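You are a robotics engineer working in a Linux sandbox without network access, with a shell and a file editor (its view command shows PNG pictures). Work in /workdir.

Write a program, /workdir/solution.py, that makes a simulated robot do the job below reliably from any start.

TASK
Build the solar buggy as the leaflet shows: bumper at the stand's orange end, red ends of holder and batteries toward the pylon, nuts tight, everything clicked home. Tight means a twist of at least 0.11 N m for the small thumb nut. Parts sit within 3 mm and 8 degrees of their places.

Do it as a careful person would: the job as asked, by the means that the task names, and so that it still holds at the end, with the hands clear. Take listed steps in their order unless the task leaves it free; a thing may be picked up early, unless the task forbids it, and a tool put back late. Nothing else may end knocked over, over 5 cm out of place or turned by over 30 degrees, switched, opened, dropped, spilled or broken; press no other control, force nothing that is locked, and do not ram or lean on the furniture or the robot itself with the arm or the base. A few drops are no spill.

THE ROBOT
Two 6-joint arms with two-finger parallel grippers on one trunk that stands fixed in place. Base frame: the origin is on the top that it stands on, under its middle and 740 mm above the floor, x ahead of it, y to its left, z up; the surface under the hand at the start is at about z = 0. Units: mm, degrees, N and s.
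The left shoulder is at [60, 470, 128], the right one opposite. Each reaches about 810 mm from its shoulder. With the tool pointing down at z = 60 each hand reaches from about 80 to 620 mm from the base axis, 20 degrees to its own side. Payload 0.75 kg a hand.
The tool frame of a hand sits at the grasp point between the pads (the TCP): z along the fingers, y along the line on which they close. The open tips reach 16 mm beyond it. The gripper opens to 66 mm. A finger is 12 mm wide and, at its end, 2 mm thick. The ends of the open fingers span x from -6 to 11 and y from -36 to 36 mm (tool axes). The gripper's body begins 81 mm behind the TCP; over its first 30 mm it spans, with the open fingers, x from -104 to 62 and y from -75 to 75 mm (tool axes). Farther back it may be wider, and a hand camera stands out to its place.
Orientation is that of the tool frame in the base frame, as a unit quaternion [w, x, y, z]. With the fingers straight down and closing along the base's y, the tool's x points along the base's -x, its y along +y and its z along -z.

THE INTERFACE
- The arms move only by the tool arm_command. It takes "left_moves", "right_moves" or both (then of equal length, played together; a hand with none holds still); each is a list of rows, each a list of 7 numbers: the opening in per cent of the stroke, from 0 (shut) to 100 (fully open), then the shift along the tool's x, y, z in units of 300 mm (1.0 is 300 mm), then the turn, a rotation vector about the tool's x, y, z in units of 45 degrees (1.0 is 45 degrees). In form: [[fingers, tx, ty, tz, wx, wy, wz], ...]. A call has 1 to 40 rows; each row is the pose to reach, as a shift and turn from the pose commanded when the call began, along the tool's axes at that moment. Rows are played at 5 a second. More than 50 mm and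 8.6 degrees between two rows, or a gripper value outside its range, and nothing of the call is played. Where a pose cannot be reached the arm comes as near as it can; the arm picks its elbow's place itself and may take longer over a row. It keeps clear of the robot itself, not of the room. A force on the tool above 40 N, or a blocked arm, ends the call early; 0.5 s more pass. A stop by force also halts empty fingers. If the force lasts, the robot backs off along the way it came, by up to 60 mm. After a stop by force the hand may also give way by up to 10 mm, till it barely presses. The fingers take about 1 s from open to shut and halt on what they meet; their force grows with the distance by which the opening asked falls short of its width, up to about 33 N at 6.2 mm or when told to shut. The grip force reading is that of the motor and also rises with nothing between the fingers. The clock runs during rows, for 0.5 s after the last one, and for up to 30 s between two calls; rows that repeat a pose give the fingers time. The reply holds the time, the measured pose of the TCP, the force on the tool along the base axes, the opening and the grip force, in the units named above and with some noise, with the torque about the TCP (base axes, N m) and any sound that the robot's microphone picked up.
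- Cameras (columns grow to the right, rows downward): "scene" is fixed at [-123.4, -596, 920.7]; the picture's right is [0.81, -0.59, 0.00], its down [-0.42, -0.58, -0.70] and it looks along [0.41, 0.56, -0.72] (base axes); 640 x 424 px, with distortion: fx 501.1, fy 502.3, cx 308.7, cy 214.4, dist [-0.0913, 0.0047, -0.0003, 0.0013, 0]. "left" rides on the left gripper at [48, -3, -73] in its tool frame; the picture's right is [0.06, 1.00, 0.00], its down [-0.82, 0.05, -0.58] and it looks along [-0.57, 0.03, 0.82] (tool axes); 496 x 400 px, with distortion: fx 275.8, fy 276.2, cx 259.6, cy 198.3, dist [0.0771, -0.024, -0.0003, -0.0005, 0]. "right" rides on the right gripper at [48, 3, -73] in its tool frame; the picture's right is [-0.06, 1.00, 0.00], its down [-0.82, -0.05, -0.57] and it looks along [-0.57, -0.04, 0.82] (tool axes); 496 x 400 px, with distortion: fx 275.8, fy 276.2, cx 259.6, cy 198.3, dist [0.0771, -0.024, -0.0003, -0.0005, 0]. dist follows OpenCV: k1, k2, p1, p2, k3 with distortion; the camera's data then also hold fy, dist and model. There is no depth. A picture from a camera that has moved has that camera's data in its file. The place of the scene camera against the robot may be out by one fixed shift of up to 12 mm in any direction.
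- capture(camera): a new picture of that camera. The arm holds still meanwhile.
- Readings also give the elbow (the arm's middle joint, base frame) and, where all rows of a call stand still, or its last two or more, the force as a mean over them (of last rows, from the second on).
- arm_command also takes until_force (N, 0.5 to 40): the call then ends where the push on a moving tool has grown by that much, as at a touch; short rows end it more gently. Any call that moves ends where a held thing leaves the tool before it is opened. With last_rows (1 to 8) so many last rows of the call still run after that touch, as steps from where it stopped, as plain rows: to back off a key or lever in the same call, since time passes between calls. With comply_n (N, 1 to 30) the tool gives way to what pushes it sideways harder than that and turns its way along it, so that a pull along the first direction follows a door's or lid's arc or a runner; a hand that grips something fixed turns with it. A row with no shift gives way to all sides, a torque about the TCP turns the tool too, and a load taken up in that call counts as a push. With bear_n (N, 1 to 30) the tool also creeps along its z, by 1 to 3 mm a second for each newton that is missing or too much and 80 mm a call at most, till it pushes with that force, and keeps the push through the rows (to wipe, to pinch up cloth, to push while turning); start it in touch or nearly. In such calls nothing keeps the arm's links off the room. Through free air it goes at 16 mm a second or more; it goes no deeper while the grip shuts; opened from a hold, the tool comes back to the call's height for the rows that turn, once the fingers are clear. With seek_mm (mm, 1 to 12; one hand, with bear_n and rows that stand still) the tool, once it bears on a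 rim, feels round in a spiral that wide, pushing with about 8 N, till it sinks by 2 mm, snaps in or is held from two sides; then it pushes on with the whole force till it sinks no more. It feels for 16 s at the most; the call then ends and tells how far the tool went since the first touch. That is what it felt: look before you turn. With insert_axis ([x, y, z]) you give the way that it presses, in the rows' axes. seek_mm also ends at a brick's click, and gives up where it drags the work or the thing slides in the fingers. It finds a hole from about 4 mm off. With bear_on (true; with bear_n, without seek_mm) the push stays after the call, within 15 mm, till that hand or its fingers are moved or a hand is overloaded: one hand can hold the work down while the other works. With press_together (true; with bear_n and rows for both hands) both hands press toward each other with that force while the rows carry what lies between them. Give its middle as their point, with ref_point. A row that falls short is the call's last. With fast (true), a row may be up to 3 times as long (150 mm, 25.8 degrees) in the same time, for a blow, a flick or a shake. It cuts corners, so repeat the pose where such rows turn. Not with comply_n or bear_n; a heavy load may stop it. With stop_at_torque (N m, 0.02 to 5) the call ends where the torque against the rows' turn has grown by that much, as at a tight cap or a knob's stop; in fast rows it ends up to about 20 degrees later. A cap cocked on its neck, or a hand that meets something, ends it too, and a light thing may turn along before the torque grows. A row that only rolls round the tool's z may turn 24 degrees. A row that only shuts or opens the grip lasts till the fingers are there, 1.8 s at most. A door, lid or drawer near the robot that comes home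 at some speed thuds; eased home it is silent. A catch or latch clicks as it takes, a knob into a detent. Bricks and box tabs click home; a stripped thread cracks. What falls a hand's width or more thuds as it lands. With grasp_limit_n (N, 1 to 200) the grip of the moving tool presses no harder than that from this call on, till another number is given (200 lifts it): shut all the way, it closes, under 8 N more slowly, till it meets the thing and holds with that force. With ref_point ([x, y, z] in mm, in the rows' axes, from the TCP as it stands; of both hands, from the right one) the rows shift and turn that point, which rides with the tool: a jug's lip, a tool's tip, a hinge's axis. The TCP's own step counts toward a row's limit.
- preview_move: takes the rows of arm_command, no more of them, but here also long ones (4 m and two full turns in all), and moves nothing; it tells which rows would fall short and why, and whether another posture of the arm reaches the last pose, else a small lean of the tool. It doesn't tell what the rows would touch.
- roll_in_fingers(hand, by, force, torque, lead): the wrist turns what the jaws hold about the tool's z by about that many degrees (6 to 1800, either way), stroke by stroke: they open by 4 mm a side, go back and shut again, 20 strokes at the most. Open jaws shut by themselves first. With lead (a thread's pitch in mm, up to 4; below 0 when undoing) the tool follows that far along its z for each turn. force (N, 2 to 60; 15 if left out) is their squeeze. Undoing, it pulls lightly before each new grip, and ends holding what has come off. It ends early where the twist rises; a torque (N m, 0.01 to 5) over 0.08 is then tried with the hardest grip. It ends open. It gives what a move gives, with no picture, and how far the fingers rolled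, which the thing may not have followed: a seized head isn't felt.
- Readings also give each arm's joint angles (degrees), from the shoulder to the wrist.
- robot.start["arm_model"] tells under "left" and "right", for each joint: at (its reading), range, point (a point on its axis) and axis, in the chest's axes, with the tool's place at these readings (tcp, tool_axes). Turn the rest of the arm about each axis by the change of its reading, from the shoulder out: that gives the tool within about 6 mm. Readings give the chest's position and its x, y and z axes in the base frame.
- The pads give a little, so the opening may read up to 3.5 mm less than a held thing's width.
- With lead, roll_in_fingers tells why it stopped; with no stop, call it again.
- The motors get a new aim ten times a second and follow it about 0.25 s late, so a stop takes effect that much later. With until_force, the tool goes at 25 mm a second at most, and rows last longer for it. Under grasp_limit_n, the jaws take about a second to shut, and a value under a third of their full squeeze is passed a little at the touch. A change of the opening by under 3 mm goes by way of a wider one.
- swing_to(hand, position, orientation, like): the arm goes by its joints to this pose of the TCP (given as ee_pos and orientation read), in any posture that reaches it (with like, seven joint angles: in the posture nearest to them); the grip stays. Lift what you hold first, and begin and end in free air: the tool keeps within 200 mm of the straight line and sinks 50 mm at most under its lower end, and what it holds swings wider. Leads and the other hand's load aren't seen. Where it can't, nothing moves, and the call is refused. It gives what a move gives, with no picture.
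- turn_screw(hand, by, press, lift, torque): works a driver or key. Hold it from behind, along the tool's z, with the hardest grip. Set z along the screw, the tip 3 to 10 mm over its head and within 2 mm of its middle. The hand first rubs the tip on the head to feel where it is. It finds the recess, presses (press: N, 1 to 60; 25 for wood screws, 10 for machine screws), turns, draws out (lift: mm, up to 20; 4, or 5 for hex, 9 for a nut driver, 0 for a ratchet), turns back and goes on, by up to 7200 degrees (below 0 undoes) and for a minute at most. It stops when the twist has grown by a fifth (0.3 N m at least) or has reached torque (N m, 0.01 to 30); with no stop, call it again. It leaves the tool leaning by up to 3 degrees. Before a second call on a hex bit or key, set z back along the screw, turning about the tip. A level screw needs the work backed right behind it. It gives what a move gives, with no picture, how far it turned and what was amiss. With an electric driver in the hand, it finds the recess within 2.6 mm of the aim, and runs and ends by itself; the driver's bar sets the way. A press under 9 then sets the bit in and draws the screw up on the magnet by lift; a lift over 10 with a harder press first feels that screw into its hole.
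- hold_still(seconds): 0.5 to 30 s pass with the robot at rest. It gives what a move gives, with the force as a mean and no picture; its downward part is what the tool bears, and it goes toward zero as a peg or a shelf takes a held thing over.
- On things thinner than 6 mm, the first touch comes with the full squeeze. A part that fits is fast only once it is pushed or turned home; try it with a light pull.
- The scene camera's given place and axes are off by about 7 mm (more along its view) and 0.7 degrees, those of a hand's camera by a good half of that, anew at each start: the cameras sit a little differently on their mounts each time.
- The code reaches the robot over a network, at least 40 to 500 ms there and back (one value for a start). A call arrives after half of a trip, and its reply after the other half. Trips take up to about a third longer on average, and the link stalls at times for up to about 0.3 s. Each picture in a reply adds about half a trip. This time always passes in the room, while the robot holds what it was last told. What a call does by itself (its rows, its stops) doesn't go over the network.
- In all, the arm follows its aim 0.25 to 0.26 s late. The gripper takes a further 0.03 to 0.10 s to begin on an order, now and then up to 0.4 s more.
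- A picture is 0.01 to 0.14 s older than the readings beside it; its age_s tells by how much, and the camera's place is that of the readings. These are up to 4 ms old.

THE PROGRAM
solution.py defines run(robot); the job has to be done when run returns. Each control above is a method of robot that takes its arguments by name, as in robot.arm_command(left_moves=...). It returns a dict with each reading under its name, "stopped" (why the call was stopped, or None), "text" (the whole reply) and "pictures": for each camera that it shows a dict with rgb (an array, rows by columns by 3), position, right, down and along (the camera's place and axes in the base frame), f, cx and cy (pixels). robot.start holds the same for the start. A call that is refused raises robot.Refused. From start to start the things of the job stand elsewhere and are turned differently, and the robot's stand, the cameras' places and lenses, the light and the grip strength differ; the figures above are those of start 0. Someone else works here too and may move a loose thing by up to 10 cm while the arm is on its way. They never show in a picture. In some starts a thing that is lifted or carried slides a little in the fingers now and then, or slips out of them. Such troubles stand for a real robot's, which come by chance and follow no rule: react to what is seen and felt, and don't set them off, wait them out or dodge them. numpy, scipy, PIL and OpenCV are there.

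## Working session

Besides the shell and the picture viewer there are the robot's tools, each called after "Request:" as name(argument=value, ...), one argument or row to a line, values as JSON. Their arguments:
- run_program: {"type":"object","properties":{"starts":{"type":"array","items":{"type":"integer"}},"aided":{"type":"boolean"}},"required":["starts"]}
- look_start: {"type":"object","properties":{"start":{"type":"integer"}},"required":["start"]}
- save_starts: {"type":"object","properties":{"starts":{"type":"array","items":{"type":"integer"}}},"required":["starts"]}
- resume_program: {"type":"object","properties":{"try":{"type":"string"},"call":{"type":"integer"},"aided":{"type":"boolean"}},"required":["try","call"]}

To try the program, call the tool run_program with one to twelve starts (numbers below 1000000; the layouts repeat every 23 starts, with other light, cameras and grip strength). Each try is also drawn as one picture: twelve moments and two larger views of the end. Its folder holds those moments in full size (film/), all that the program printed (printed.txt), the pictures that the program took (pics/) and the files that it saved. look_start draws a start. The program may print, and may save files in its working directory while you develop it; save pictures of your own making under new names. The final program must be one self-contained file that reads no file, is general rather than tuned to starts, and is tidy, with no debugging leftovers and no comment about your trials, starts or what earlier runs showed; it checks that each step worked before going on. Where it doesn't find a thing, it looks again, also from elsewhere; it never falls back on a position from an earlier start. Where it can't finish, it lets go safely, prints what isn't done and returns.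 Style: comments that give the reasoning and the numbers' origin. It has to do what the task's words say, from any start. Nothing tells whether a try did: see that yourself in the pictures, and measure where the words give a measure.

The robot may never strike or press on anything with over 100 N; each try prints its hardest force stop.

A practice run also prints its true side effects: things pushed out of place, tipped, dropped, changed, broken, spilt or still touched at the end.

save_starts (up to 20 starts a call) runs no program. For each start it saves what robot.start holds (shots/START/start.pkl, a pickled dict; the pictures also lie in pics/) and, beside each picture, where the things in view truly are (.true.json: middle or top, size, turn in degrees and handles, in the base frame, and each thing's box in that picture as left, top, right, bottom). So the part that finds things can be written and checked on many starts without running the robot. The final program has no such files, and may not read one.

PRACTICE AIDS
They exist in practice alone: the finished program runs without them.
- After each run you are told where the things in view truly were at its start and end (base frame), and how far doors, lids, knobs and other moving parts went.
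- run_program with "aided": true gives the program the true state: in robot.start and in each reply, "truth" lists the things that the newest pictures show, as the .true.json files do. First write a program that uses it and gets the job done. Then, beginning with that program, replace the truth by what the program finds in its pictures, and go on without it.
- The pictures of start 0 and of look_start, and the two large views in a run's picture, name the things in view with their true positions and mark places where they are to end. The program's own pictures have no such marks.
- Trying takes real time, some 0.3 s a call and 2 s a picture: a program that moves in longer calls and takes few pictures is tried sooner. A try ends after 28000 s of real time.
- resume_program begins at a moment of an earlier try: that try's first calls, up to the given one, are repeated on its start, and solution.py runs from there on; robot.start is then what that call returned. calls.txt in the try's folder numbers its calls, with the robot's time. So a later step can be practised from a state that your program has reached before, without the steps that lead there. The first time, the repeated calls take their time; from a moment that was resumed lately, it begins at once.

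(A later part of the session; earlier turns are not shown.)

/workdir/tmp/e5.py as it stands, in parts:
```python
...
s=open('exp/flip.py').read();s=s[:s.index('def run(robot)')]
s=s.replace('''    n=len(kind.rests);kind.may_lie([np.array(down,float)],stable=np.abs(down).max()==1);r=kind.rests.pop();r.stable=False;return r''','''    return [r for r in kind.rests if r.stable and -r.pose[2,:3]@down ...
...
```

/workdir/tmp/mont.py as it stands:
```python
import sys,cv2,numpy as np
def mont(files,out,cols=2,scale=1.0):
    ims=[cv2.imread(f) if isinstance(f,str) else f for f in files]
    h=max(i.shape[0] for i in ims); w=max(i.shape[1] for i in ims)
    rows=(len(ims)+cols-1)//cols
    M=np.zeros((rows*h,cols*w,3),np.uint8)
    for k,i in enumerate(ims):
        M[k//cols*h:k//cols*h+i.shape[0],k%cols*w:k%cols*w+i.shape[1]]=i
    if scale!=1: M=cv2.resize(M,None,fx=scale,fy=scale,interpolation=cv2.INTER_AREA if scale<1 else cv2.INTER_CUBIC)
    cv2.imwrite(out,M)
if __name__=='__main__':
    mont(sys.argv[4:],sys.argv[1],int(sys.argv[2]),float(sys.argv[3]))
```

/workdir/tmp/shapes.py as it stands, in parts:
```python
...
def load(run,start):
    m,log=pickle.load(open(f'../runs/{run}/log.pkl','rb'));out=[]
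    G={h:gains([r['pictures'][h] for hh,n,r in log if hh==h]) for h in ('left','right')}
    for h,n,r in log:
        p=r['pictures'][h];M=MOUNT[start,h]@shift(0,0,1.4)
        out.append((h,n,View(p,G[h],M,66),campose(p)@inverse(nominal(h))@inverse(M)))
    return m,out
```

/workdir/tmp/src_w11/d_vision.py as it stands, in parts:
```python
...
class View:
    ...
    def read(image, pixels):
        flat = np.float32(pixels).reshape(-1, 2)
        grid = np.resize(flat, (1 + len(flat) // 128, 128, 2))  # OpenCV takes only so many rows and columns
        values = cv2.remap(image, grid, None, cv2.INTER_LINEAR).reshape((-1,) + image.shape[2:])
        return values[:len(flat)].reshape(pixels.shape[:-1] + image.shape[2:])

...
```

```bash
cd /workdir; cat src/c_parts.py | sed -n 1,194p; cat src/z_run.py; cat tmp/lg.sh tmp/sm.sh
```

```text
# --------------------------------------------------------------------- parts
# Sizes in mm, measured from close pictures of the kit. Each part's origin is the
# middle of its underside, with x toward the bumper once it is built in.

# A finger is a wedge: rows of (z, x from, x to, thickness) in the tool frame.
FINGER = [(16, -1.4, 8.6, 2), (-20, -14.4, 16, 17.5), (-48, -25.3, 30.7, 23), (-66, -30.3, 34.7, 24)]


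class Rest:
    """A way to be on the table. From one that isn't stable, the part falls over until it is tilted by falls_to."""

    def __init__(self, t, falls_to=None):
        self.pose, self.stable = t, falls_to is None
        self.tilt = angle_between(t[:3, 2], UP) if self.stable else falls_to


class Kind:
    """colours: the paints that tell it apart, the plainest first. symmetry: the least turn about its z that leaves it
    the same (0: any). raised: how high it is laid out. rolls: the axis of a part that may lie rolled by any angle.
    reversible: it is the same upside down."""

    def __init__(self, name, pieces, colours, symmetry, count=1, raised=0.0, rolls=None, reversible=False):
        self.name, self.solid, self.colours, self.count = name, Solid(pieces), colours.split(), count
        self.pieces, self.symmetry, self.reversible = pieces, symmetry, reversible
        self.rests = [Rest(np.eye(4))]
        self.laid_out = Rest(shift(z=raised)) if raised else self.rests[0]
        self.twins = [spin("z", angle) for angle in range(0, 360, symmetry or 360)]
        self.axis = "z" if symmetry == 0 else rolls

    def set_down(self, down):
        """The pose in which it touches the table with this direction of its own downward."""
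        tipped = tipping(down, -UP)
        x, y, _ = apply(tipped, self.solid.middle)
        return shift(-x, -y, -apply(tipped, self.solid.corners)[:, 2].min()) @ tipped

    def may_lie(self, downs, tips_about=(0, 90), within=18):
        """Adds a stable rest on the hull's largest face toward each direction, and the unstable rests that lead out of
        these: leaning, about level axes at the given headings, 10 degrees or more past the point of balance."""
        hull = ConvexHull(self.solid.corners)
        corners = hull.points[hull.simplices]
        areas = np.linalg.norm(np.cross(corners[:, 1] - corners[:, 0], corners[:, 2] - corners[:, 0]), axis=1)
        for down in downs:
            facing = hull.equations[:, :3] @ down > math.cos(within * DEG)
            self.rests.append(Rest(self.set_down(hull.equations[np.argmax(areas * facing), :3])))
        volumes = self.solid.halves.prod(1)
        mass_centre = volumes @ self.solid.frames[:, :3, 3] / volumes.sum()
        for yaw in tips_about:
            circle = np.array([(spin("z", yaw) @ spin("x", angle))[:3, :3] @ -UP for angle in range(360)])
            height = (circle @ (hull.points - mass_centre).T).max(1)

            def settled(angle):
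                lower = min((angle + step for step in (0, -1, 1)), key=lambda a: height[a % 360])
                return angle % 360 if lower == angle else settled(lower)
            for angle in range(0, 360, 10):
                end = settled(angle - 10)
                if end == settled(angle + 10) and angle_between(circle[angle], circle[end]) > 8 and circle[end, 2] < 0.5:
                    self.rests.append(Rest(self.set_down(circle[angle]), angle_between(circle[end], -UP)))

    def right_way_up(self, t):
        middle = self.solid.middle * [0, 0, 1]
        return t @ pose(middle) @ spin("x", 180) @ pose(-middle) if self.reversible and t[2, 2] < 0 else t

    def rolled(self, degrees):
        """A turn about the axis of a round part."""
        through = self.solid.middle * [0, 0, 1]
        return pose(through) @ spin(self.axis, degrees) @ pose(-through)

    def nearest_twin(self, t, reference):
        """Of the poses that look like t, the one nearest the reference."""
        options = [t @ twin for twin in self.twins]
        if self.axis:
            i, j = np.roll([1, 2, 0], -"xyz".index(self.axis))[:2]
            offs = [option[:3, :3].T @ reference[:3, :3] for option in options]
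            options = [option @ self.rolled(math.atan2(r[j, i] - r[i, j], r[i, i] + r[j, j]) / DEG)
                       for option, r in zip(options, offs)]
        return max(options, key=lambda option: (option[:3, :3] * reference[:3, :3]).sum())


def pocket(x, half_x, half_y, top):
    """Its rim is bevelled inside, which leads a part in from about 1.5 mm off."""
    walls = [piece for thick, z in ((2.1, top - 1.4), (0.9, top))
             for piece in mirrored(box((half_x - thick, half_x), half_y, (DECK, z), "teal"), "x")
             + mirrored(box(half_x - thick, (half_y - thick, half_y), (DECK, z), "teal"), "y")]
    return moved(walls, shift(x))


DECK, BLOCK_TOP, POST_TOP, STAND_TOP = 3.9, 17.9, 55.0, 20.0
FRONT_AXLE, REAR_AXLE, BUMPER_PEGS, SWITCH_POCKET, PYLON_POCKET, BAY, POST = 85.5, -96.5, 107.4, 60.2, -68.6, -2.6, 42.0

AXLE_BLOCKS = (mirrored(box((3.2, 11.9), (20, 28), (DECK, BLOCK_TOP), "teal") + box((0, 3.2), (20, 28), (DECK, 9), "teal"), "xy")
               + rod("z", (8, 24), (BLOCK_TOP, 23.4), 1.8, "teal") + rod("z", (-8, -24), (BLOCK_TOP, 23.4), 1.8, "teal"))
CHASSIS = Kind("chassis", (
    box(116, 29, (0, DECK), "teal") + box((100.1, 114.4), 28.1, (DECK, DECK + 0.04), "orange")
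    + mirrored(rod("z", (BUMPER_PEGS, 16), (DECK, 13.2), 2.3, "teal") + box((BAY - 33.7, BAY + 33.7), (26.3, 29), (DECK, 11.7), "teal")
               + box((-56, 51.8), (8.8, 11.3), (DECK, DECK + 0.04), "orange"), "y")
    + moved(AXLE_BLOCKS, shift(FRONT_AXLE)) + moved(AXLE_BLOCKS, shift(REAR_AXLE))
    + pocket(SWITCH_POCKET, 8.5, 13.7, 9.3) + pocket(PYLON_POCKET, 12.6, 14.8, 11.7)
    + moved(mirrored(rod("z", (20, 0), (DECK, 11.3), 2.3, "teal") + rod("z", (POST, 0), (DECK, 42), 2.5, "teal")
                     + rod("z", (POST, 0), (42, POST_TOP), 2.5, "steel"), "x"), shift(BAY))), "teal orange", 360)


def stand_end(sign, paint):
    return (box((sign * 117.4, sign * 119.5), 32.5, (STAND_TOP, 25.8), paint)
            + mirrored(box((sign * 60, sign * 117.4), (30.5, 32.5), (STAND_TOP, 25.8), paint), "y")
            + box((sign * 119.5, sign * 132.4), 7.8, (0, 2), "steel"))


STAND = Kind("stand", box((-119.5, 90.4), 32.5, (0, STAND_TOP), "wood") + box((90.4, 119.5), 32.5, (0, STAND_TOP), "orange")
             + stand_end(1, "orange") + stand_end(-1, "grey"), "wood orange", 360)
WHEEL = 21.6
AXLE = Kind("axle", moved(rod("y", (0, 0), 17.9, 6, "yellow") + rod("y", (0, 0), 35.9, 1.5, "steel") + mirrored(
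    rod("y", (0, 0), (35.9, 45.4), WHEEL, "black") + rod("y", (0, 0), (35.85, 45.45), 15, "yellow"), "y"),
    shift(z=WHEEL)), "yellow black", 180, count=2, rolls="y")
KEEPER = Kind("keeper", box(12, 28, (0, 10), "blue") + bore(8, 24, 10, 2.1) + bore(-8, -24, 10, 2.1), "blue", 180, count=2)
BUMPER = Kind("bumper", box(7, 28, (0, 14), "orange") + mirrored(bore(0, 16, 14, 2.6), "y"), "orange", 180, reversible=True)
SWITCH = Kind("switch", box(5.9, 10.9, (0, 14.9), "black") + box(4, 7, (14.9, 17.7), "red"), "red black", 180)
HOLDER = Kind("holder", (
    box(29.4, 25, (0, 2.2), "black") + mirrored(box((13.2, 29.4), 7.5, (2.2, 9.1), "black") + bore(20, 0, 9.1, 2.9), "x")
    + mirrored(box((13.1, 29.4), (23, 25), (2.2, 9.1), "black") + box((26, 29.4), (7.5, 23), (2.2, 9.1), "black"), "xy")
    + mirrored(box((26, 29.4), (7.5, 22.6), (9.1, 17.7), "black") + box((-29.4, -26), (7.5, 22.6), (9.1, 17.7), "red")
               + box((-22.2, -13.8), (13.9, 16.3), (2.2, 2.24), "white") + box((-19.2, -16.8), (10.9, 19.3), (2.2, 2.24), "white"), "y")),
    "black red", 360)
BATTERY = Kind("battery", (
    rod("x", (0, 7), (-15.1, 25.2), 7, "green") + rod("x", (0, 7), (-23.7, -15.1), 7, "red") + rod("x", (0, 7), (-24.1, -23.7), 6.7, "green")
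    + rod("x", (0, 7), (25.2, 25.24), 6.8, "steel") + rod("x", (0, 7), (-24.14, -24.1), 4.3, "steel")
    + rod("x", (0, 7), (-25.1, -24.1), 2.5, "steel")), "green red", 360, count=2, rolls="x")
SPACER = Kind("spacer", rod("z", (0, 0), (0, 36), 7, "pink") + bore(0, 0, 36, 2.9), "pink", 0, count=2, reversible=True)
PANEL = Kind("panel", (
    box(52, 27.9, (0, 3.5), "black") + mirrored(bore(POST, 0, 3.5, 3), "x") + box(33.6, 25.2, (3.5, 3.65), "cell")
    + mirrored(box((7.7, 9.3), (1, 24), (3.65, 3.7), "white") + box((24.8, 26.4), (1, 24), (3.65, 3.7), "white"), "xy")),
    "cell", 180, raised=12.0)
NUT = Kind("nut", rod("z", (0, 0), (0, 3.2), 4.5, "orange") + rod("z", (0, 0), (3.2, 13.1), 10.3, "orange") + bore(0, 0, 13.1, 2.8),
           "orange", 0, count=2)
PYLON = Kind("pylon", (
    box(9.9, 11.9, (0, 9.6), "white") + box(6.6, 7.7, (9.6, 57.7), "white") + box(15.8, 14, (57.7, 60.3), "white")
    + mirrored(box((6.5, 15.8), (10.7, 14), (60.3, 65.5), "white") + box((13.1, 15.8), (5.7, 10.7), (60.3, 67), "white"), "xy")),
    "white", 180)


def motor_body(span, paint):
    return box(span, 6.6, (0, 15), paint) + mirrored(rod("x", (2.4, 7.5), span, 7.5, paint), "y")


MOTOR = Kind("motor", (
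    motor_body((-12.4, 7.6), "slate") + motor_body((7.6, 12.4), "black") + box((12.4, 14.8), 4.3, (2.7, 12.3), "black")
    + rod("x", (0, 7.5), (-14.3, -12.4), 3, "slate") + rod("x", (0, 7.5), (-17, -14.3), 3, "brass")
    + rod("x", (0, 7.5), (-23.9, -17), 0.95, "white") + mirrored(box((-5, 1.7), (1.7, 4.1), (15, 15.04), "hole"), "y")),
    "slate black", 360, reversible=True)
CLIP = Kind("clip", box(5.9, 13.5, (15.5, 18.4), "yellow") + mirrored(box(5.9, (10.5, 13.5), (0, 15.5), "yellow"), "y"), "yellow", 180)


BLADE = pose((17.5, 18, 6.2), turn([0.22, 0.1, 0]))  # a blade's middle and slope


def petal(rim):
    """A twisted blade: narrow strips along its rim, and a disc that fills it."""
    pieces, middle = moved(rod("z", (0, 0), 0.5, 11, "purple"), BLADE), BLADE[:3, 3]
    for a, b in zip(np.array(rim), np.array(rim[1:])):
        along, normal = unit(b - a), unit(np.cross(b - a, middle - a))
        pieces += box((0, np.linalg.norm(b - a)), (0, 6.5), 0.5, "purple", pose(a, np.c_[along, np.cross(normal, along), normal]))
    return pieces


PETAL = petal([(9.7, 2, 5.5), (32.8, 5.3, 1.2), (34.1, 9.8, 2), (31.7, 20, 4.7), (27, 28.5, 6.7), (20.3, 34.3, 7.9),
               (13.6, 35.9, 8.2), (8.4, 32.6, 8.3), (4.7, 25.4, 8.4), (1.6, 10.4, 7.8)])
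PROPELLER = Kind("propeller", rod("z", (0, 0), (0, 9), 10.5, "purple") + rod("z", (0, 0), (9, 13), 6.5, "purple")
                 + [piece for k in range(4) for piece in moved(PETAL, spin("z", 90 * k))], "purple", 90)

PANEL_REST = Kind("rest", box(42, 20, (-12, 0), "wood"), "wood", 180)  # it lies hidden under the panel

ON_END, ON_SIDE, UPSIDE_DOWN = [(1, 0, 0), (-1, 0, 0)], [(0, 1, 0), (0, -1, 0)], [(0, 0, 1)]
HUB_ABOVE, HUB_BELOW = 26, 75  # the headings at which the propeller's blades leave most of the hub's wall free
KEEPER.may_lie(ON_END + UPSIDE_DOWN)
BUMPER.may_lie(ON_END, [90])
SWITCH.may_lie(ON_END + ON_SIDE + UPSIDE_DOWN)
HOLDER.may_lie(ON_END + ON_SIDE + UPSIDE_DOWN)
SPACER.may_lie(ON_END[:1], [])
NUT.may_lie(ON_END[:1] + UPSIDE_DOWN, [90])
PYLON.may_lie(ON_END + ON_SIDE, [])
CLIP.may_lie(ON_END + ON_SIDE + UPSIDE_DOWN)
PROPELLER.may_lie(UPSIDE_DOWN, [HUB_BELOW, HUB_BELOW + 90], within=2)

# Large and plain ones first: what they cover can't be mistaken for a later one.
PARTS = [CHASSIS, AXLE, PANEL, PROPELLER, KEEPER, HOLDER, BATTERY, BUMPER, SPACER, NUT, CLIP, SWITCH, PYLON, MOTOR]
LEAFLET_LEAN = 63.0


def leaflet(width):
    """The leaning sheet, its foot plate and room for a prop between them, from the middle of its front edge."""
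    lean = spin("y", -LEAFLET_LEAN)
    return Kind("leaflet", box((0, 330), width / 2, (-8, 0), "print", lean) + box((0, 190), width / 2, (0, 3), "print")
                + box((0, 330), width / 2 - 70, (-130, -8), "print", lean), "paper", 360)


def run(robot):
    builder = Builder(robot)
    try:
        builder.survey()
        for step in STEPS:
            builder.perform(step)
        print("The buggy is built.")
    except (Lost, Trouble) as reason:
        print("Stopped, as %s. Not built in: %s." % (reason, ", ".join(step.kind.name for step in STEPS[len(builder.built):])))
    finally:
        builder.withdraw()
#!/bin/bash
# lg.sh RUN_start FROMSTEP [TOSTEP] [extra filter]
awk -v a="$2" -v b="${3:-99}" '/=====/{k=$3} k>=a&&k<=b' /workdir/runs/$1/log.txt | grep -v -E "travel|steady|opened|at grasp| base |${4:-zzzz}" | sed 's/stopped in row//;s/; the commanded.*//;s/np.float64//g;s/  */ /g' | cut -c1-${W:-130}
#!/bin/bash
# sm.sh RUN : troubles of each start, repeats folded
for d in /workdir/runs/$1_start${2:-*}; do echo "--- $(basename $d)"; awk '/=====/{k=$4} /TROUBLE|search|FLIP|DONE|Lost|Error|SLID|slid near/{n=$1;$1="";s=$0;gsub(/np.float64|array|stopped in row|; the commanded pose is now the measured one/,"",s);gsub(/ +/," ",s);key=k substr(s,1,18);c[key]++; if(c[key]<=2) print n,k,s}' $d/log.txt | cut -c1-${W:-125}; done
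```

```bash
cd /workdir; ls runs | tail -40; for r in runs/036_*; do echo == $r; grep -n "plan pylon" $r/log.txt | cut -c1-200; done
```

```text
029_start17
029_start25
029_start28
029_start35
029_start4
029_start42
029_start7
030_start10
030_start11
030_start14
030_start25
030_start28
030_start35
030_start4
030_start42
031_start10
031_start14
031_start35
031_start7
032_start28
033_start14
034_start46
034_start48
034_start49
034_start51
034_start54
034_start55
034_start58
034_start61
035_start8
036_start47
036_start48
036_start51
036_start52
036_start53
036_start54
036_start62
036_start63
036_start64
036_start65
== runs/036_start47
404:753 plan pylon right seat 2.95 [ 424.59 -150.28] [337.14  59.5 ] 40 40 [10. 10.] [-3.55  0.   61.37]
== runs/036_start48
21:88 plan pylon right 0.00 11.08 [335.24 -70.95] [150. -20.] 43.60 43.60 [0. 0.] [ 0.   3.6 62. ]
438:857 plan pylon left seat 0.97 [150.34 -19.21] [288.31  59.21] 40 40 [0. 0.] [-3.6  0.  62. ]
457:878 plan pylon left seat 0.97 [156.3  -22.65] [288.31  59.21] 40 40 [0. 0.] [-3.6  0.  62. ]
== runs/036_start51
379:703 plan pylon right seat 7.21 [ 283.75 -172.77] [336.76 107.03] 40 40 [20. 20.] [ 3.38  0.   60.77]
== runs/036_start52
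401:720 plan pylon right seat 0.96 [ 360.99 -309.36] [283.85 -38.22] 40 40 [0. 0.] [ 3.6  0.  62. ]
441:766 plan pylon left seat 9.07 [284.99 -50.13] [283.85 -38.22] 40 40 [31. 20.] [-3.38  0.   63.23]
== runs/036_start53
== runs/036_start54
393:714 plan pylon right seat 1.17 [ 271.8  -351.92] [291.1  -42.68] 40 40 [0. 0.] [-3.6  0.  62. ]
== runs/036_start62
388:797 plan pylon right seat 1.15 [ 339.58 -258.42] [292.39   7.9 ] 40 40 [0. 0.] [-3.6  0.  62. ]
== runs/036_start63
19:80 plan pylon right 0.00 10.88 [ 379.34 -171.13] [130. -60.] 40 40 [0. 0.] [ 3.6  0.  62. ]
460:886 plan pylon right seat 1.20 [128.46 -59.36] [333.5    5.81] 40 40 [0. 0.] [ 3.6  0.  62. ]
== runs/036_start64
420:842 plan pylon right seat 1.48 [ 299.36 -273.77] [341.55   3.2 ] 40 40 [0. 0.] [ 3.6  0.  62. ]
== runs/036_start65
369:692 plan pylon right seat 13.43 [ 421.35 -140.26] [344.87 109.6 ] 40 40 [30. 30.] [-3.12  0.   60.2 ]
388:715 plan pylon left seat 0.89 [129.27  80.32] [344.87 109.6 ] 40 40 [0. 0.] [-3.6  0.  62. ]
```

```bash
cd /workdir; sed -n 401,445p runs/036_start52/log.txt | cut -c1-170 | sed 's/np.float64//g;s/  */ /g'; echo; sed -n 369,392p runs/036_start65/log.txt | cut -c1-170| sed 's/np.float64//g;s/  */ /g'; echo; sed -n 379,410p runs/036_start51/log.txt | cut -c1-170| sed 's/np.float64//g;s/  */ /g'; cat tmp/q2.py
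```

```text
720 plan pylon right seat 0.96 [ 360.99 -309.36] [283.85 -38.22] 40 40 [0. 0.] [ 3.6 0. 62. ]
720 travel 1 -0.10
722 hover 0.62 0.38 131 [-0.04 -0.02 0.6 ]
724 hover 0.63 0.32 147 [-0.31 -0.08 0.74]
728 at grasp [ 0.91 -0.11 0.48]
729 shut 24.60 28 [0.92 0.13 1.68]
731 in hand [0.7 0.69 0.7 0.55 0.39] 167 [-0.45 -0.01 0.04] [0.17 0.16 0.16]
731 carry [ 83. 84. 80. 80. 80. 99. 149.]
732 ! pop, pop 
733 SLID [0.45 0.45 0.52] 106 [-4.49 -0.32 0.87] [ 1.92 -18.59 -0.67]
733 base 0.62 388 [0.35 1.44 0.56] [-0.12 0.23 0.05]
741 base 0.70 199 [1.03 1.57 1.25] [ 0.53 0.39 -0.19]
741 off [0.34 0.43 9.8 ] [-0.67 0.3 -0.61]
742 in [-1.24 0.14 3.23] [ 4.2 11.3 2.3] 24.40 False
743 moved [-1.44 0.14 2.63] [ 2.2 8.9 13.3] False
744 press 14 [ 1.9 4.8 23.2] False
744 pressed [-1.92 -0.24 2.38] [ 1.9 4.8 23.2] 24.40 False
746 opened [-0.17 -0.1 1.08] 40.30
747 travel 1 -0.10
749 hover 0.27 0.17 87 [ 3.06 4.12 -1.06]
749 TROUBLE the pylon isn't where it was [283.58 -42.5 140.61]
750 travel 1 -0.10
752 travel 1 -0.10
754 travel 1 -0.10
756 travel 1 -0.10
758 candidate [283.85 -28.22 53. ] [((0.59), 51, (285.0), (-24.0), (57.0))]
758 candidate [283.85 -28.22 53. ] [((0.38), 49, (286.0), (-23.0), (57.0))]
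758 candidate [283.85 -28.22 53. ] [((0.44), 128, (285.0), (-27.0), (55.0))]
758 candidate [283.85 -28.22 53. ] [((0.52), 51, (286.0), (-25.0), (58.0))]
758 candidate [283.85 -28.22 53. ] [((0.33), 130, (285.0), (-25.0), (57.0))]
758 travel 1 -0.10
760 travel 1 -0.10
762 travel 1 -0.10
764 travel 1 -0.10
766 candidate [285.43 -28.84 53. ] [((0.58), 51, (285.0), (-24.0), (58.0))]
766 candidate [285.43 -28.84 53. ] [((0.33), 126, (285.0), (-25.0), (40.0))]
766 candidate [285.43 -28.84 53. ] [((0.34), 49, (285.0), (-23.0), (57.0))]
766 candidate [285.43 -28.84 53. ] [((0.35), 127, (285.0), (-29.0), (51.0))]
766 candidate [285.43 -28.84 53. ] [((0.25), 126, (286.0), (-32.0), (49.0))]
766 search pylon 0.58 (array([285., -24., 58.]), 51, False)
766 plan pylon left seat 9.07 [284.99 -50.13] [283.85 -38.22] 40 40 [31. 20.] [-3.38 0. 63.23]
766 travel 1 -0.10
767 travel 1 -0.10
769 hover 0.67 0.50 180 [0.38 1.19 1.42]
771 hover 0.64 0.43 243 [-0.01 -0.07 0.3 ]

692 plan pylon right seat 13.43 [ 421.35 -140.26] [344.87 109.6 ] 40 40 [30. 30.] [-3.12 0. 60.2 ]
692 travel 1 -0.10
693 travel 1 -0.10
695 hover 0.69 0.40 109 [0.33 0.96 1.09]
697 hover 0.66 0.36 90 [-0.26 -0.4 0.47]
700 at grasp [ 0.59 -1.07 0.74]
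701 shut 26.70 28 [ 0.78 -0.74 0.81]
703 in hand [0.53 0.58 0.58 0.52 0.35] 73 [0.39 0.09 0.36] [-0.01 -0.16 -0.53]
703 carry [ 80. 84. 80. 80. 80. 99. 148.]
705 steady
705 base 0.16 520 [-2.96 -1.03 -0.75] [-1.14 -0.53 -0.51]
705 TROUBLE the buggy can't be made out [355.54 103.49 123.7 ]
706 travel 3 -0.10
707 ! stopped in row 4 (right hand): the arm was blocked; the commanded pose is now the measured one
707 TROUBLE stopped in row 4 (right hand): the arm was blocked; the commanded pose is now the measured one [351.91 101.51 123.82]
708 carry [149. 148. 117. 80. 80. 80. 82.]
710 SLID [0.58 0.59 0.44 0.48] 79 [ 0.19 -0.14 0.68] [-1.31 4.12 -0.63]
712 put down [ 1.58 -1.09 -2.14]
714 opened [-0.02 -0.5 -0.18] 39.70
715 plan pylon left seat 0.89 [129.27 80.32] [344.87 109.6 ] 40 40 [0. 0.] [-3.6 0. 62. ]
715 travel 1 -0.10
716 travel 1 -0.10
718 hover 0.59 0.33 124 [-0.77 0.78 -0.09]
720 hover 0.63 0.19 149 [ 0.37 -0.03 -0.01]

703 plan pylon right seat 7.21 [ 283.75 -172.77] [336.76 107.03] 40 40 [20. 20.] [ 3.38 0. 60.77]
703 travel 1 -0.10
704 travel 1 -0.10
706 hover 0.71 0.38 84 [0.09 0.31 0.84]
708 hover 0.61 0.28 87 [-0.02 -0.28 0.55]
711 at grasp [ 0.4 0.08 -0.19]
712 shut 25.50 28 [ 0.63 -0.29 0.48]
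714 in hand [0.48 0.49 0.49 0.49 0.34 0.32 0.2 ] 81 [-0.33 -0.11 0.06] [-0.23 -1.96 0.4 ]
714 travel 3 0.53
718 steady
718 base 0.55 643 [ 0.04 -0.26 0.92] [-0.17 -0.22 0.01]
726 base 0.54 443 [-0.06 -0.09 0.81] [ 0.07 -0.11 0.07]
726 off [-0.25 0.52 10.79] [ 0.22 -0.01 0. ]
727 in [-0.52 0.71 7.18] [ 8.2 14.3 3.9] 25.50 False
728 sought [-0.71 2.74 4.41] [-4.5 -9.1 8.3] 24.80 False
729 moved [-0.95 2.57 4.15] [ 1.6 0.7 12.8] False
730 press 14 [-0.9 -3.2 24.6] False
730 pressed [-1.41 2.36 4.03] [-0.9 -3.2 24.6] 24.80 False
732 opened [-0.8 -1.64 0.73] 40.00
733 travel 1 -0.10
734 travel 1 -0.10
736 hover 0.15 0.08 88 [ 0.42 4.01 -2.79]
736 TROUBLE the pylon isn't where it was [337.07 113.76 143.04]
737 travel 1 -0.10
739 travel 1 -0.10
741 travel 1 -0.10
743 travel 1 -0.10
745 candidate [321.76 107.03 58. ] [((0.4), 61, (336.0), (105.0), (47.0))]
745 candidate [321.76 107.03 58. ] [((0.32), 65, (337.0), (105.0), (50.0))]
745 candidate [321.76 107.03 58. ] [((0.43), 65, (337.0), (106.0), (50.0))]
745 candidate [321.76 107.03 58. ] [((0.12), 117, (327.0), (97.0), (64.0))]
745 candidate [391.76 67.03 8. ] [((0.05), 51, (381.0), (52.0), (36.0))]
from core import *
for run,n in (('036_start52',731),('036_start65',703)):
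    d='/workdir/runs/'+run;b=restore_builder(None,pickle.load(open(d+'/state_15.pkl','rb')))
    R=pickle.load(open(d+'/recs.pkl','rb'));p=[r for r in R if r['n']==n and 'path' in r][0]['path']
    print(run,b.frame()[:3,3]);print(np.c_[p,apply(inverse(b.frame()),p)][12:].round())
    print([(t.kind.name,t.centre().round()) for t in b.loose])
```

```bash
cd /workdir; cat > tmp/pyl.py <<'E'
import glob,re,sys
name=sys.argv[1]
for d in sorted(glob.glob('/workdir/runs/0[23]*_start*')):
    if int(d.split('/')[-1][:3])<int(sys.argv[2]): continue
    try: L=open(d+'/log.txt').read().split('\n')
    except: continue
    out=[];on=False
    for l in L:
        l=re.sub(r'np.float64|array','',l);l=re.sub(' +',' ',l);w=l.split()
        if len(w)<2: continue
        if w[1]=='plan':
            on=w[2]==name and w[4]=='seat'
            if on:
                m=re.findall(r'\[([^\]]*)\]',l);out.append('\n%s %s lean %s'%(d[14:],w[3][0],m[2] if len(m)>2 else ''))
        if '=====' in l: on=False
        if on and w[1] in('in','sought','moved','pressed','tips','peck') and w[2]!='hand':
            m=re.findall(r'\[([^\]]*)\]',l);v=[float(x) for x in m[0].split()]
            out.append(' %s(%.1f,%.1f,%.1f)%s'%(w[1][:2],*v[:3],'*' if w[-1]=='True' else ''))
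        if on and w[1]=='in' and w[2]=='hand': out.append(' q%.2f'%max(float(x) for x in re.findall(r'\[([^\]]*)\]',l)[0].split()))
        if on and w[1]=='SLID': out.append(' SLID')
        if on and w[1]=='TROUBLE': out.append(' T')
    print(''.join(out),end='')
E
python3 tmp/pyl.py pylon 24
```

```text
029_start1 r lean 10. 10. T
029_start1 r lean 10. 10. q0.64 in(-0.1,-0.3,1.6) mo(0.1,0.1,0.6) pr(-0.0,-0.1,-0.5)
029_start13 r lean 0. 0. q0.59 in(-0.2,-0.4,2.8) mo(0.0,-0.4,0.8)
029_start17 r lean 44. 40. q0.55 in(-0.6,0.7,2.9) mo(-0.7,1.0,0.5) pr(-0.8,0.7,-0.9)
029_start7 r lean 30. 30. q0.61 in(-1.2,1.4,8.1) so(-0.3,-2.9,-0.8) pr(-0.0,-1.4,-1.9)
030_start10 r lean 20. 20. q0.61 in(-0.9,0.2,1.4) mo(-1.0,0.2,1.4) pr(-0.5,0.4,0.3)
030_start11 l lean 0. 0. T
030_start14 r lean 20. 20. q0.71 in(-0.4,1.2,6.5) so(0.1,0.7,0.1)
030_start25 l lean 0. 0. q0.55 in(0.0,-0.1,2.6) mo(0.2,-0.4,0.8) pr(0.3,-0.6,-0.3)
030_start28 r lean 20. 20. q0.46 in(-0.2,0.4,4.2) mo(-0.1,0.8,3.8) pr(-0.4,0.8,-0.1)
030_start35 r lean 10. 10. q0.53 SLID in(-1.1,0.2,6.9) so(-0.9,-2.6,-1.6)
030_start4 l lean 0. 0. T
030_start4 r lean 0. 0. T
030_start4 r lean 0. 0. T
030_start4 r lean 0. 0. T
030_start4 r lean 0. 0. T
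030_start4 r lean 0. 0. T
030_start4 r lean 0. 0. T
030_start4 r lean 0. 0. T
030_start4 r lean 0. 0. T
030_start4 r lean 0. 0. T
030_start4 r lean 0. 0. T
030_start4 r lean 0. 0. T
030_start42 l lean 0. 0. q0.66 in(-0.5,-0.4,2.5) mo(-0.5,-0.5,0.8) pr(-0.3,-0.6,-0.4)
034_start46 r lean 10. 10. q0.61 in(-0.7,-0.5,1.2) mo(-0.6,-0.0,0.9) pr(-0.4,-0.2,-0.7)
034_start49 r lean 0. 0. q0.67 in(0.0,-0.2,1.6) mo(-0.1,-0.5,1.6) pr(0.1,-0.4,-0.1)
034_start55 r lean 10. 10. q0.62 in(-1.5,1.6,8.2) so(0.6,-0.2,-0.1) pr(0.6,-0.2,-0.1)
034_start58 r lean 10. 10. q0.52 in(-1.0,0.6,7.6) so(0.4,0.7,-0.5) pr(0.4,0.7,-0.5)
034_start61 r lean 0. 0. T
034_start61 r lean 0. 0. q0.70 in(0.1,0.7,4.0) mo(0.2,0.7,2.0) pr(0.3,0.2,0.1)
036_start47 r lean 10. 10. q0.47 in(-0.2,1.0,7.9) so(-0.6,-1.6,-1.0)* pr(-0.6,-1.6,-1.0)*
036_start48 l lean 0. 0. T
036_start48 l lean 0. 0. q0.64 in(0.0,-0.1,2.1) mo(-0.2,0.0,1.0) pr(-0.1,-0.5,-0.2)*
036_start51 r lean 20. 20. q0.49 in(-0.5,0.7,7.2) so(-0.7,2.7,4.4) mo(-0.9,2.6,4.2) pr(-1.4,2.4,4.0) T T
036_start52 r lean 0. 0. q0.70 SLID in(-1.2,0.1,3.2) mo(-1.4,0.1,2.6) pr(-1.9,-0.2,2.4) T
036_start52 l lean 31. 20. q0.34 in(-0.4,-2.8,10.1) so(-0.5,1.4,6.7) SLID in(-0.2,-0.3,1.7) mo(-0.1,-0.4,0.5)* pr(-0.1,-0.4,0.5)*
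036_start54 r lean 0. 0. q0.57 in(0.5,0.9,2.8) mo(0.7,0.8,-0.6)* pr(0.7,0.8,-0.6)*
036_start62 r lean 0. 0. q0.66 in(-0.4,-0.3,4.3) mo(-0.5,-0.0,1.0) pr(-0.1,0.1,-0.6)*
036_start63 r lean 0. 0. q0.63 in(0.0,0.2,1.0) mo(-0.2,0.2,-0.1)* pr(-0.2,0.2,-0.1)*
036_start64 r lean 0. 0. q0.66 in(0.9,2.0,6.5) so(0.3,0.8,-1.2)* pr(0.3,0.8,-1.2)*
036_start65 r lean 30. 30. q0.58 T T SLID
036_start65 l lean 0. 0. q0.60 in(0.3,-0.6,2.6) mo(0.4,-0.7,0.7) pr(0.2,-0.7,-0.3)*
```

```bash
cd /workdir; cat > tmp/pyl2.py <<'E'
from core import *
import glob,re
for d in sorted(glob.glob('/workdir/runs/03*_start*')+glob.glob('/workdir/runs/029_start*')):
    try: L=open(d+'/log.txt').read().split('\n')
    except: continue
    on=False
    for l in L:
        l=re.sub(r'np.float64|array','',l);l=re.sub(' +',' ',l);w=l.split()
        if len(w)<3: continue
        m=[[float(x) for x in s.replace(',',' ').split()] if re.fullmatch(r'[-0-9. e+]*',s) else None for s in re.findall(r'\[([^\]]*)\]',l)]
        if w[1]=='plan':
            on=w[2]=='pylon' and w[4]=='seat'
            if on: lean=m[2];g=m[3];arm=w[3]
        if '=====' in l: on=False
        if on and w[1]=='in' and w[2]=='hand': ch=m[1:];q=max(m[0]);n=int(w[0])
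        if on and w[1]=='off': off=int(w[0])
        if on and w[1] in('pressed',):
            R=pickle.load(open(d+'/recs.pkl','rb'))
            r=[r for r in R if r['n']==off and 'held' in r]
            if r:
                s=r[-1]
                print(d[14:],arm,lean,'q',q,'change',ch,'end',m[0], {k:type(v).__name__ for k,v in s.items()} if d.endswith('t1') else '')
E
cd tmp; python3 pyl2.py
```

```text
029_start1 right [10.0, 10.0] q 0.64 change [[-0.43, 0.09, 0.18], [0.2, 0.08, 0.12]] end [-0.02, -0.13, -0.48] {'held': 'ndarray', 'arm': 'str', 'q': 'ndarray', 'gap': 'int', 'n': 'int', 'what': 'str', 'built': 'int', 'kind': 'str'}
029_start17 right [44.0, 40.0] q 0.55 change [[-0.44, -0.02, 0.11], [0.19, 0.25, -0.15]] end [-0.83, 0.68, -0.87] 
029_start7 right [30.0, 30.0] q 0.61 change [[-0.63, 0.04, -0.06], [0.09, -0.08, 0.32]] end [-0.04, -1.45, -1.91] 
030_start10 right [20.0, 20.0] q 0.61 change [[0.51, 0.07, -0.15], [0.13, -0.59, 0.12]] end [-0.52, 0.43, 0.29] 
030_start25 left [0.0, 0.0] q 0.55 change [[-0.35, -0.09, 0.07], [0.59, 0.18, 0.36]] end [0.31, -0.58, -0.28] 
030_start28 right [20.0, 20.0] q 0.46 change [[-0.19, -0.12, -0.04], [-0.06, -0.65, 0.53]] end [-0.39, 0.76, -0.13] 
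030_start42 left [0.0, 0.0] q 0.66 change [[-0.17, -0.04, 0.41], [0.28, 0.24, -0.08]] end [-0.26, -0.55, -0.36] 
034_start46 right [10.0, 10.0] q 0.61 change [[0.23, 0.17, 0.08], [-0.34, -0.11, -0.04]] end [-0.43, -0.23, -0.67] 
034_start49 right [0.0, 0.0] q 0.67 change [[0.29, 0.05, 0.05], [-0.33, -0.06, 0.22]] end [0.14, -0.38, -0.06] 
034_start55 right [10.0, 10.0] q 0.62 change [[0.38, 0.33, 0.05], [-0.22, 0.04, -0.22]] end [0.59, -0.25, -0.12] 
034_start58 right [10.0, 10.0] q 0.52 change [[0.02, -0.56, 0.67], [0.98, 0.5, -0.32]] end [0.39, 0.66, -0.47] 
034_start61 right [0.0, 0.0] q 0.7 change [[-0.18, 0.05, -0.19], [-0.24, 0.06, -0.06]] end [0.29, 0.19, 0.06] 
036_start47 right [10.0, 10.0] q 0.47 change [[-0.66, 0.52, 0.97], [-1.19, 1.97, -0.47]] end [-0.64, -1.63, -1.02] 
036_start48 left [0.0, 0.0] q 0.64 change [[-0.25, 0.18, 0.04], [-0.41, 0.29, -0.33]] end [-0.15, -0.45, -0.17] 
036_start51 right [20.0, 20.0] q 0.49 change [[-0.33, -0.11, 0.06], [-0.23, -1.96, 0.4]] end [-1.41, 2.36, 4.03] 
036_start52 right [0.0, 0.0] q 0.7 change [[-0.45, -0.01, 0.04], [0.17, 0.16, 0.16]] end [-1.92, -0.24, 2.38] 
036_start52 left [31.0, 20.0] q 0.34 change [[0.33, -0.38, 1.8], [-0.34, 0.14, 0.23]] end [-0.06, -0.4, 0.48] 
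036_start54 right [0.0, 0.0] q 0.57 change [[-0.37, 0.19, 0.12], [-0.59, 0.3, -0.21]] end [0.65, 0.75, -0.56] 
036_start62 right [0.0, 0.0] q 0.66 change [[-0.08, -0.45, 0.14], [1.37, 0.1, -0.15]] end [-0.15, 0.11, -0.55] 
036_start63 right [0.0, 0.0] q 0.63 change [[0.08, -0.18, 0.04], [0.37, -0.01, -0.05]] end [-0.22, 0.23, -0.09] 
036_start64 right [0.0, 0.0] q 0.66 change [[-0.18, 0.03, 0.09], [-0.32, 0.04, 0.26]] end [0.26, 0.76, -1.22] 
036_start65 left [0.0, 0.0] q 0.6 change [[-0.22, 0.06, 0.43], [0.25, 0.2, 0.22]] end [0.17, -0.67, -0.29] 
```

```bash
cd /workdir; grep -l "pop" runs/*/log.txt | while read f; do echo $f; awk '/=====/{k=$4} /! .*pop/{print "   ",k,$0}' $f | head -4 | cut -c1-100; done; cat runs/03[0-6]*/log.txt | grep -E "^[0-9]+ ! " | sed 's/^[0-9]* ! //; s/stopped in row [0-9]* ([a-z]* hand)//; s/; the comm.*//' | cut -c1-70 | sort | uniq -c | sort -rn | head -30; cat exp/steps.py | head -70
```

```text
runs/026_start16/log.txt
    battery 387    ! pop 
runs/029_start1/log.txt
    switch 296    ! pop 
runs/030_start10/log.txt
    propeller 1082    ! pop stopped in row 12 (left hand): it sank and bears again, or is held from 
runs/030_start14/log.txt
    propeller 830    ! snap, pop, pop stopped in row 12 (left hand): it sank and bears again, or is 
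runs/030_start28/log.txt
    propeller 1103    ! snap, pop, pop stopped in row 12 (left hand): it sank and bears again, or is
runs/032_start28/log.txt
    propeller 1170    ! pop, pop, pop 
runs/034_start51/log.txt
    keeper 162    ! pop 
runs/036_start52/log.txt
    pylon 732    ! pop, pop 
def run(robot):
    b=None
    try:
        b=begin(robot)
        if 'prepare' in globals(): prepare(b)
        for step in STEPS[len(b.built):LAST]:
            note('=====',len(b.built),step.kind.name,'t',round(SPY.t),'real',round(time.time()-SPY.t0))
            b.perform(step);save(len(b.built))
        import resource;note('DONE','t',round(SPY.t),'real',round(time.time()-SPY.t0),'MB',resource.getrusage(0).ru_maxrss//1024)
    except Exception:
        note(traceback.format_exc()[-900:]);pickle.dump(SPY.recs,open('recs.pkl','wb'))
    if b: b.withdraw()
```

```bash
cd /workdir; c(){ grep -B${2:-5} -A${3:-8} "! .*pop" runs/$1/log.txt | grep -v travel | sed 's/np.float64//g;s/  */ /g' | cut -c1-140; echo; }; c 026_start16; c 029_start1; c 034_start51;  cat runs/03[0-6]*/log.txt | grep -E "^[0-9]+ +! " | sed 's/^[0-9]* *! //; s/stopped in row [0-9]* ([a-z]* hand)//; s/; the comm.*//' | cut -c1-70 | sort | uniq -c | sort -rn | head -24
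```

```text
381 SLID [0.58] 91 [-0.81 -0.19 -2.46] [ 0.02 -0.07 -0.33]
381 base 0.20 703 [-0.75 1.94 1.85] [ 0.33 -0.21 -0.74]
381 TROUBLE the buggy can't be made out [283.3 -58. 64.85]
386 SLID [0.63 0.63 0.64 0.32] 84 [ 0.81 0.09 -0.67] [-0.01 -5.54 0.35]
387 ! pop 
388 put down [ 10.55 7.36 -26.41]
389 ! stopped in row 1 (right hand): the force on the tool passed its limit at 44 N (the readings are from after the stop); the commanded po
389 opened [ 1.7 -0.97 -0.75] 15.00
390 plan battery right True 8.11 [152.71 31.53] 26 17.80 [ 0. 15.] [-3.6 0. 20. ]
392 hover 0.35 0.24 69 [ 4.34 -2.07 0.55]
392 TROUBLE the battery isn't where it was [156.64 29.13 84.22]

291 base 0.72 951 [ 0.06 -0.09 -0.04] [ 0. 0.25 -0.27]
294 base 0.66 1020 [ 0.09 0.09 -0.31] [ 0.07 -0.01 -0.31]
294 off [-0.35 -0.27 8.16] [-0.08 -0.18 0.04]
295 ! snap 
295 in [-0.18 -0.33 1.68] [1.9 0.9 3.1] 20.70 snap
296 ! pop 
297 opened [ 0.59 -1.35 0.62] 34.00
299 base 0.69 1625 [ 0.49 -0.6 -0.04] [ 0.09 0.42 -0.25]
299 ===== 7 holder t 680 real 1265
299 plan holder left seat 2.06 [480.66 185.52] [335.85 -6.83] 27 27 [0. 0.] [-13.9 0. 19.5]
302 hover 0.76 0.53 223 [-0.01 0.57 0.63]
304 hover 0.79 0.61 316 [-0.17 -0.3 0.93]

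155 ! stopped in row 12 (left hand): the force on the tool passed its limit at 40 N (the readings are from after the stop); the commanded po
155 TROUBLE stopped in row 12 (left hand): the force on the tool passed its limit at 40 N (the readings are from after the stop); the comman
156 carry [58. 40. 37. 37. 37. 36. 42.]
158 SLID [0.9 0.91 0.9 0.64] 56 [ 0.71 0.06 -2.55] [-0.37 1.46 -0.17]
160 put down [ -0.43 9.2 -13.17]
162 ! pop 
162 opened [-0.33 0.25 2.7 ] 35.50
173 candidate [196.75 126.56 18. ] [((0.78), 28, (199.0), (124.0), (18.0))]
173 candidate [196.75 126.56 18. ] [((0.62), 152, (199.0), (124.0), (18.0))]
173 candidate [196.75 126.56 18. ] [((0.54), 153, (199.0), (124.0), (18.0))]

    176 snap 
    108  : the torque grew by the amount asked
     36 snap : it sank and bears again, or is held from two sides
     26  : it sank and bears again, or is held from two sides
     22  : the held thing left the tool
      2 snap, pop, pop : it sank and bears again, or is held from two sides
      2  : the force on the tool passed its limit at 40 N (the readings are fr
      1 thud : the held thing left the tool
      1 pop, pop, pop 
      1 pop, pop 
      1 pop : it sank and bears again, or is held from two sides
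      1 pop 
      1  : the arm was blocked
```

```bash
cd /workdir; tail -32 runs/036_start53/log.txt | grep -v travel | sed 's/np.float64//g;s/  */ /g' | cut -c1-150; ls runs/036_start53 runs/036_start53/film; ls runs/036_start53/pics | tail -8; cat tmp/z1.py; cat tmp/ed.py; cat tmp/core.py
```

```text
245 candidate [63.42 32.66 13. ] [((0.79), 3, (51.0), (27.0), (8.0)), ((0.84), 0, (51.0), (27.0), (7.0))]
245 candidate [63.42 32.66 13. ] [((0.58), 92, (52.0), (26.0), (8.0)), ((0.65), 90, (51.0), (27.0), (7.0))]
245 candidate [63.42 32.66 13. ] [((0.79), 3, (52.0), (28.0), (9.0)), ((0.84), 0, (51.0), (27.0), (7.0))]
245 candidate [63.42 32.66 13. ] [((0.61), 90, (51.0), (27.0), (8.0)), ((0.66), 90, (51.0), (27.0), (7.0))]
245 candidate [63.42 32.66 13. ] [((0.77), 1, (51.0), (26.0), (7.0)), ((0.84), 0, (51.0), (27.0), (7.0))]
251 candidate [61.2 32.12 13. ] [((0.89), 88, (52.0), (26.0), (7.0)), ((0.95), 90, (51.0), (27.0), (7.0))]
251 candidate [61.2 32.12 13. ] [((0.88), 6, (51.0), (26.0), (9.0)), ((0.98), 0, (51.0), (27.0), (7.0))]
251 candidate [61.2 32.12 13. ] [((0.86), 5, (51.0), (26.0), (8.0)), ((0.98), 0, (51.0), (27.0), (7.0))]
251 candidate [61.2 32.12 13. ] [((0.81), 84, (52.0), (26.0), (8.0)), ((0.95), 90, (51.0), (27.0), (7.0))]
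251 candidate [61.2 32.12 13. ] [((0.83), 85, (51.0), (26.0), (10.0)), ((0.95), 90, (51.0), (27.0), (7.0))]
251 search bumper 0.98 (array([51., 27., 7.]), 0, True)
251 Traceback (most recent call last):
 File "solution.py", line 2755, in run
 b.perform(step);save(len(b.built))
 ~~~~~~~~~^^^^^^
 File "solution.py", line 2670, in perform
 presses, troubled = presses + 1 if self.advance(step, presses < 2) else 0, False
 ~~~~~~~~~~~~^^^^^^^^^^^^^^^^^^^
 File "solution.py", line 2655, in advance
 thing, move = self.plan(step)
 ~~~~~~~~~^^^^^^
 File "solution.py", line 2302, in plan
 raise Lost("there is no way to bring the %s to its place" % step.kind.name)
<run_path>.Lost: there is no way to bring the bumper to its place

runs/036_start53:
calls.txt
film
film.png
log.txt
pics
printed.txt
raw.txt
recs.pkl
solution.py
state_0.pkl
state_1.pkl
state_2.pkl
state_3.pkl
state_4.pkl
state_5.pkl

runs/036_start53/film:
00_0s.png
01_28s.png
02_50s.png
03_79s.png
04_138s.png
05_166s.png
06_212s.png
07_254s.png
08_321s.png
09_406s.png
10_478s.png
11_581s.png
283_left.json
283_left.png
285_left.json
285_left.png
287_left.json
287_left.png
289_left.json
289_left.png
from core import *
# z1.py run n1 n2 ... : in-hand fit and base fit overlays
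b,R=runrecs(sys.argv[1]);ims=[];R=[r for r in R if r["shot"]]
for n in map(int,sys.argv[2:]):
    rs=[r for r in R if r['n']==n];s=rs[0]['shot'];kind=ALLK[rs[0]['kind']];items=[]
    held=[r['held'] for r in rs if 'held' in r];fr=[r['frame'] for r in rs if 'frame' in r]
    hs=[(kind.solid,inverse(s.arm.mount)@held[0])] if held else []
    if held: items.append(hs[0])
    if fr: items.append((assembly(rs[0]['built']),inverse(s.camera())@fr[0],hs))
    for r in rs:
        if 'thing' in r: items.append((kind.solid,inverse(s.camera())@r['thing']))
    ims.append(draw(s.view,items,pad=int(os.environ.get('PAD',35)),size=int(os.environ.get('SZ',420)),text=str(n)))
mont(ims,'m.png',int(os.environ.get('NC',3)))
import os;os.chdir('/workdir')
def sub(f,a,b,cnt=1):
    s=open(f).read();assert s.count(a)>=1,(f,a);open(f,'w').write(s.replace(a,b) if cnt==0 else s.replace(a,b,cnt))
def between(f,a,b,new):
    s=open(f).read();i=s.index(a);j=s.index(b,i) if b else len(s);open(f,'w').write(s[:i]+new+s[j:])
A,B,C,D,E,F,G,H,I=['src/'+n+'.py' for n in 'a_geometry b_solids c_parts d_vision e_arm f_world g_plan h_table i_build'.split()]
# loads the source parts into one namespace for offline work
import glob,os,pickle,sys,json,time
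_here=os.path.dirname(os.path.abspath(__file__))
for _f in sorted(glob.glob(_here+'/../src/[a-y]_*.py')):
    exec(compile(open(_f).read(),_f,'exec'))
STATE=None
exec(open(_here+'/../exp/dev.py').read())
np.set_printoptions(precision=2,suppress=True,linewidth=200)
from mont import mont
def rgbof(view):
    return np.clip(view.features@np.linalg.inv(TO_FEATURES).T,0,255).astype(np.uint8)
def draw(view,items,S=3,pad=15,roi=None,size=None,text=None):
    """items: list of Outline or (solid,t,others)"""
    ol=[o if isinstance(o,Outline) else Outline.of(view,o[0],o[1],o[2] if len(o)>2 else (),2.0) for o in items]
    im=rgbof(view)[:,:,::-1]
    if roi is None:
        px=np.concatenate([o.pixels.reshape(-1,2) for o in ol[:1]]+[np.zeros((0,2))])
        if not len(px): px=np.array([[0,0],[495,399]])
        lo=np.maximum(px.min(0)-pad,0).astype(int);hi=np.minimum(px.max(0)+pad,[496,400]).astype(int)
    else: lo,hi=np.array(roi[:2]),np.array(roi[2:])
    if size: S=size/max(hi-lo)
    im=cv2.resize(np.ascontiguousarray(im[lo[1]:hi[1],lo[0]:hi[0]]),None,fx=S,fy=S,interpolation=cv2.INTER_CUBIC)
    for k,o in enumerate(ol):
        for p in o.pixels.reshape(-1,2):
            q=((p-lo+0.5)*S-0.5).round().astype(int)
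            cv2.rectangle(im,(q[0],q[1]),(q[0]+int(S>2.5),q[1]+int(S>2.5)),[(255,0,255),(0,255,255),(0,255,0),(255,255,0)][k%4],-1)
    if text: cv2.putText(im,text,(3,12),0,0.42,(0,0,255),1)
    return im
def campose(p): 
    return pose(p['position'],Rotation.from_matrix(np.array([p['right'],p['down'],p['along']],float).T).as_matrix())
def runrecs(run):
    """records of a run with rebuilt shots"""
    from data import loadpic
    d=sorted(glob.glob(f'/workdir/runs/{run}*'))[0]
    st=pickle.load(open(sorted(glob.glob(d+'/state_*.pkl'))[0],'rb'));b=restore_builder(None,st);arms={a.name:a for a in b.arms}
    out=[];shots={}
    caps=[int(l.split()[0]) for l in open(d+'/calls.txt') if 'capture' in l];pics=[f for f in sorted(glob.glob(d+'/pics/*.png'),key=lambda f:int(os.path.basename(f).split('_')[0])) if '/000_' not in f]
    caps=caps[len(caps)-len(pics):]
    for r in pickle.load(open(d+'/recs.pkl','rb')):
        if 'arm' in r:
            f=pics[caps.index(r['n']):][:1] if r['n'] in caps else []
            if f and r['n'] not in shots: shots[r['n']]=Shot(arms[r['arm']],r['q'],r['gap'],loadpic(f[0]))
        r['shot']=shots.get(r['n']);out.append(r)
    return b,out
def assembly(n): return Solid([p for s in STEPS[:n] for p in moved(s.kind.pieces,s.seat)])
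```

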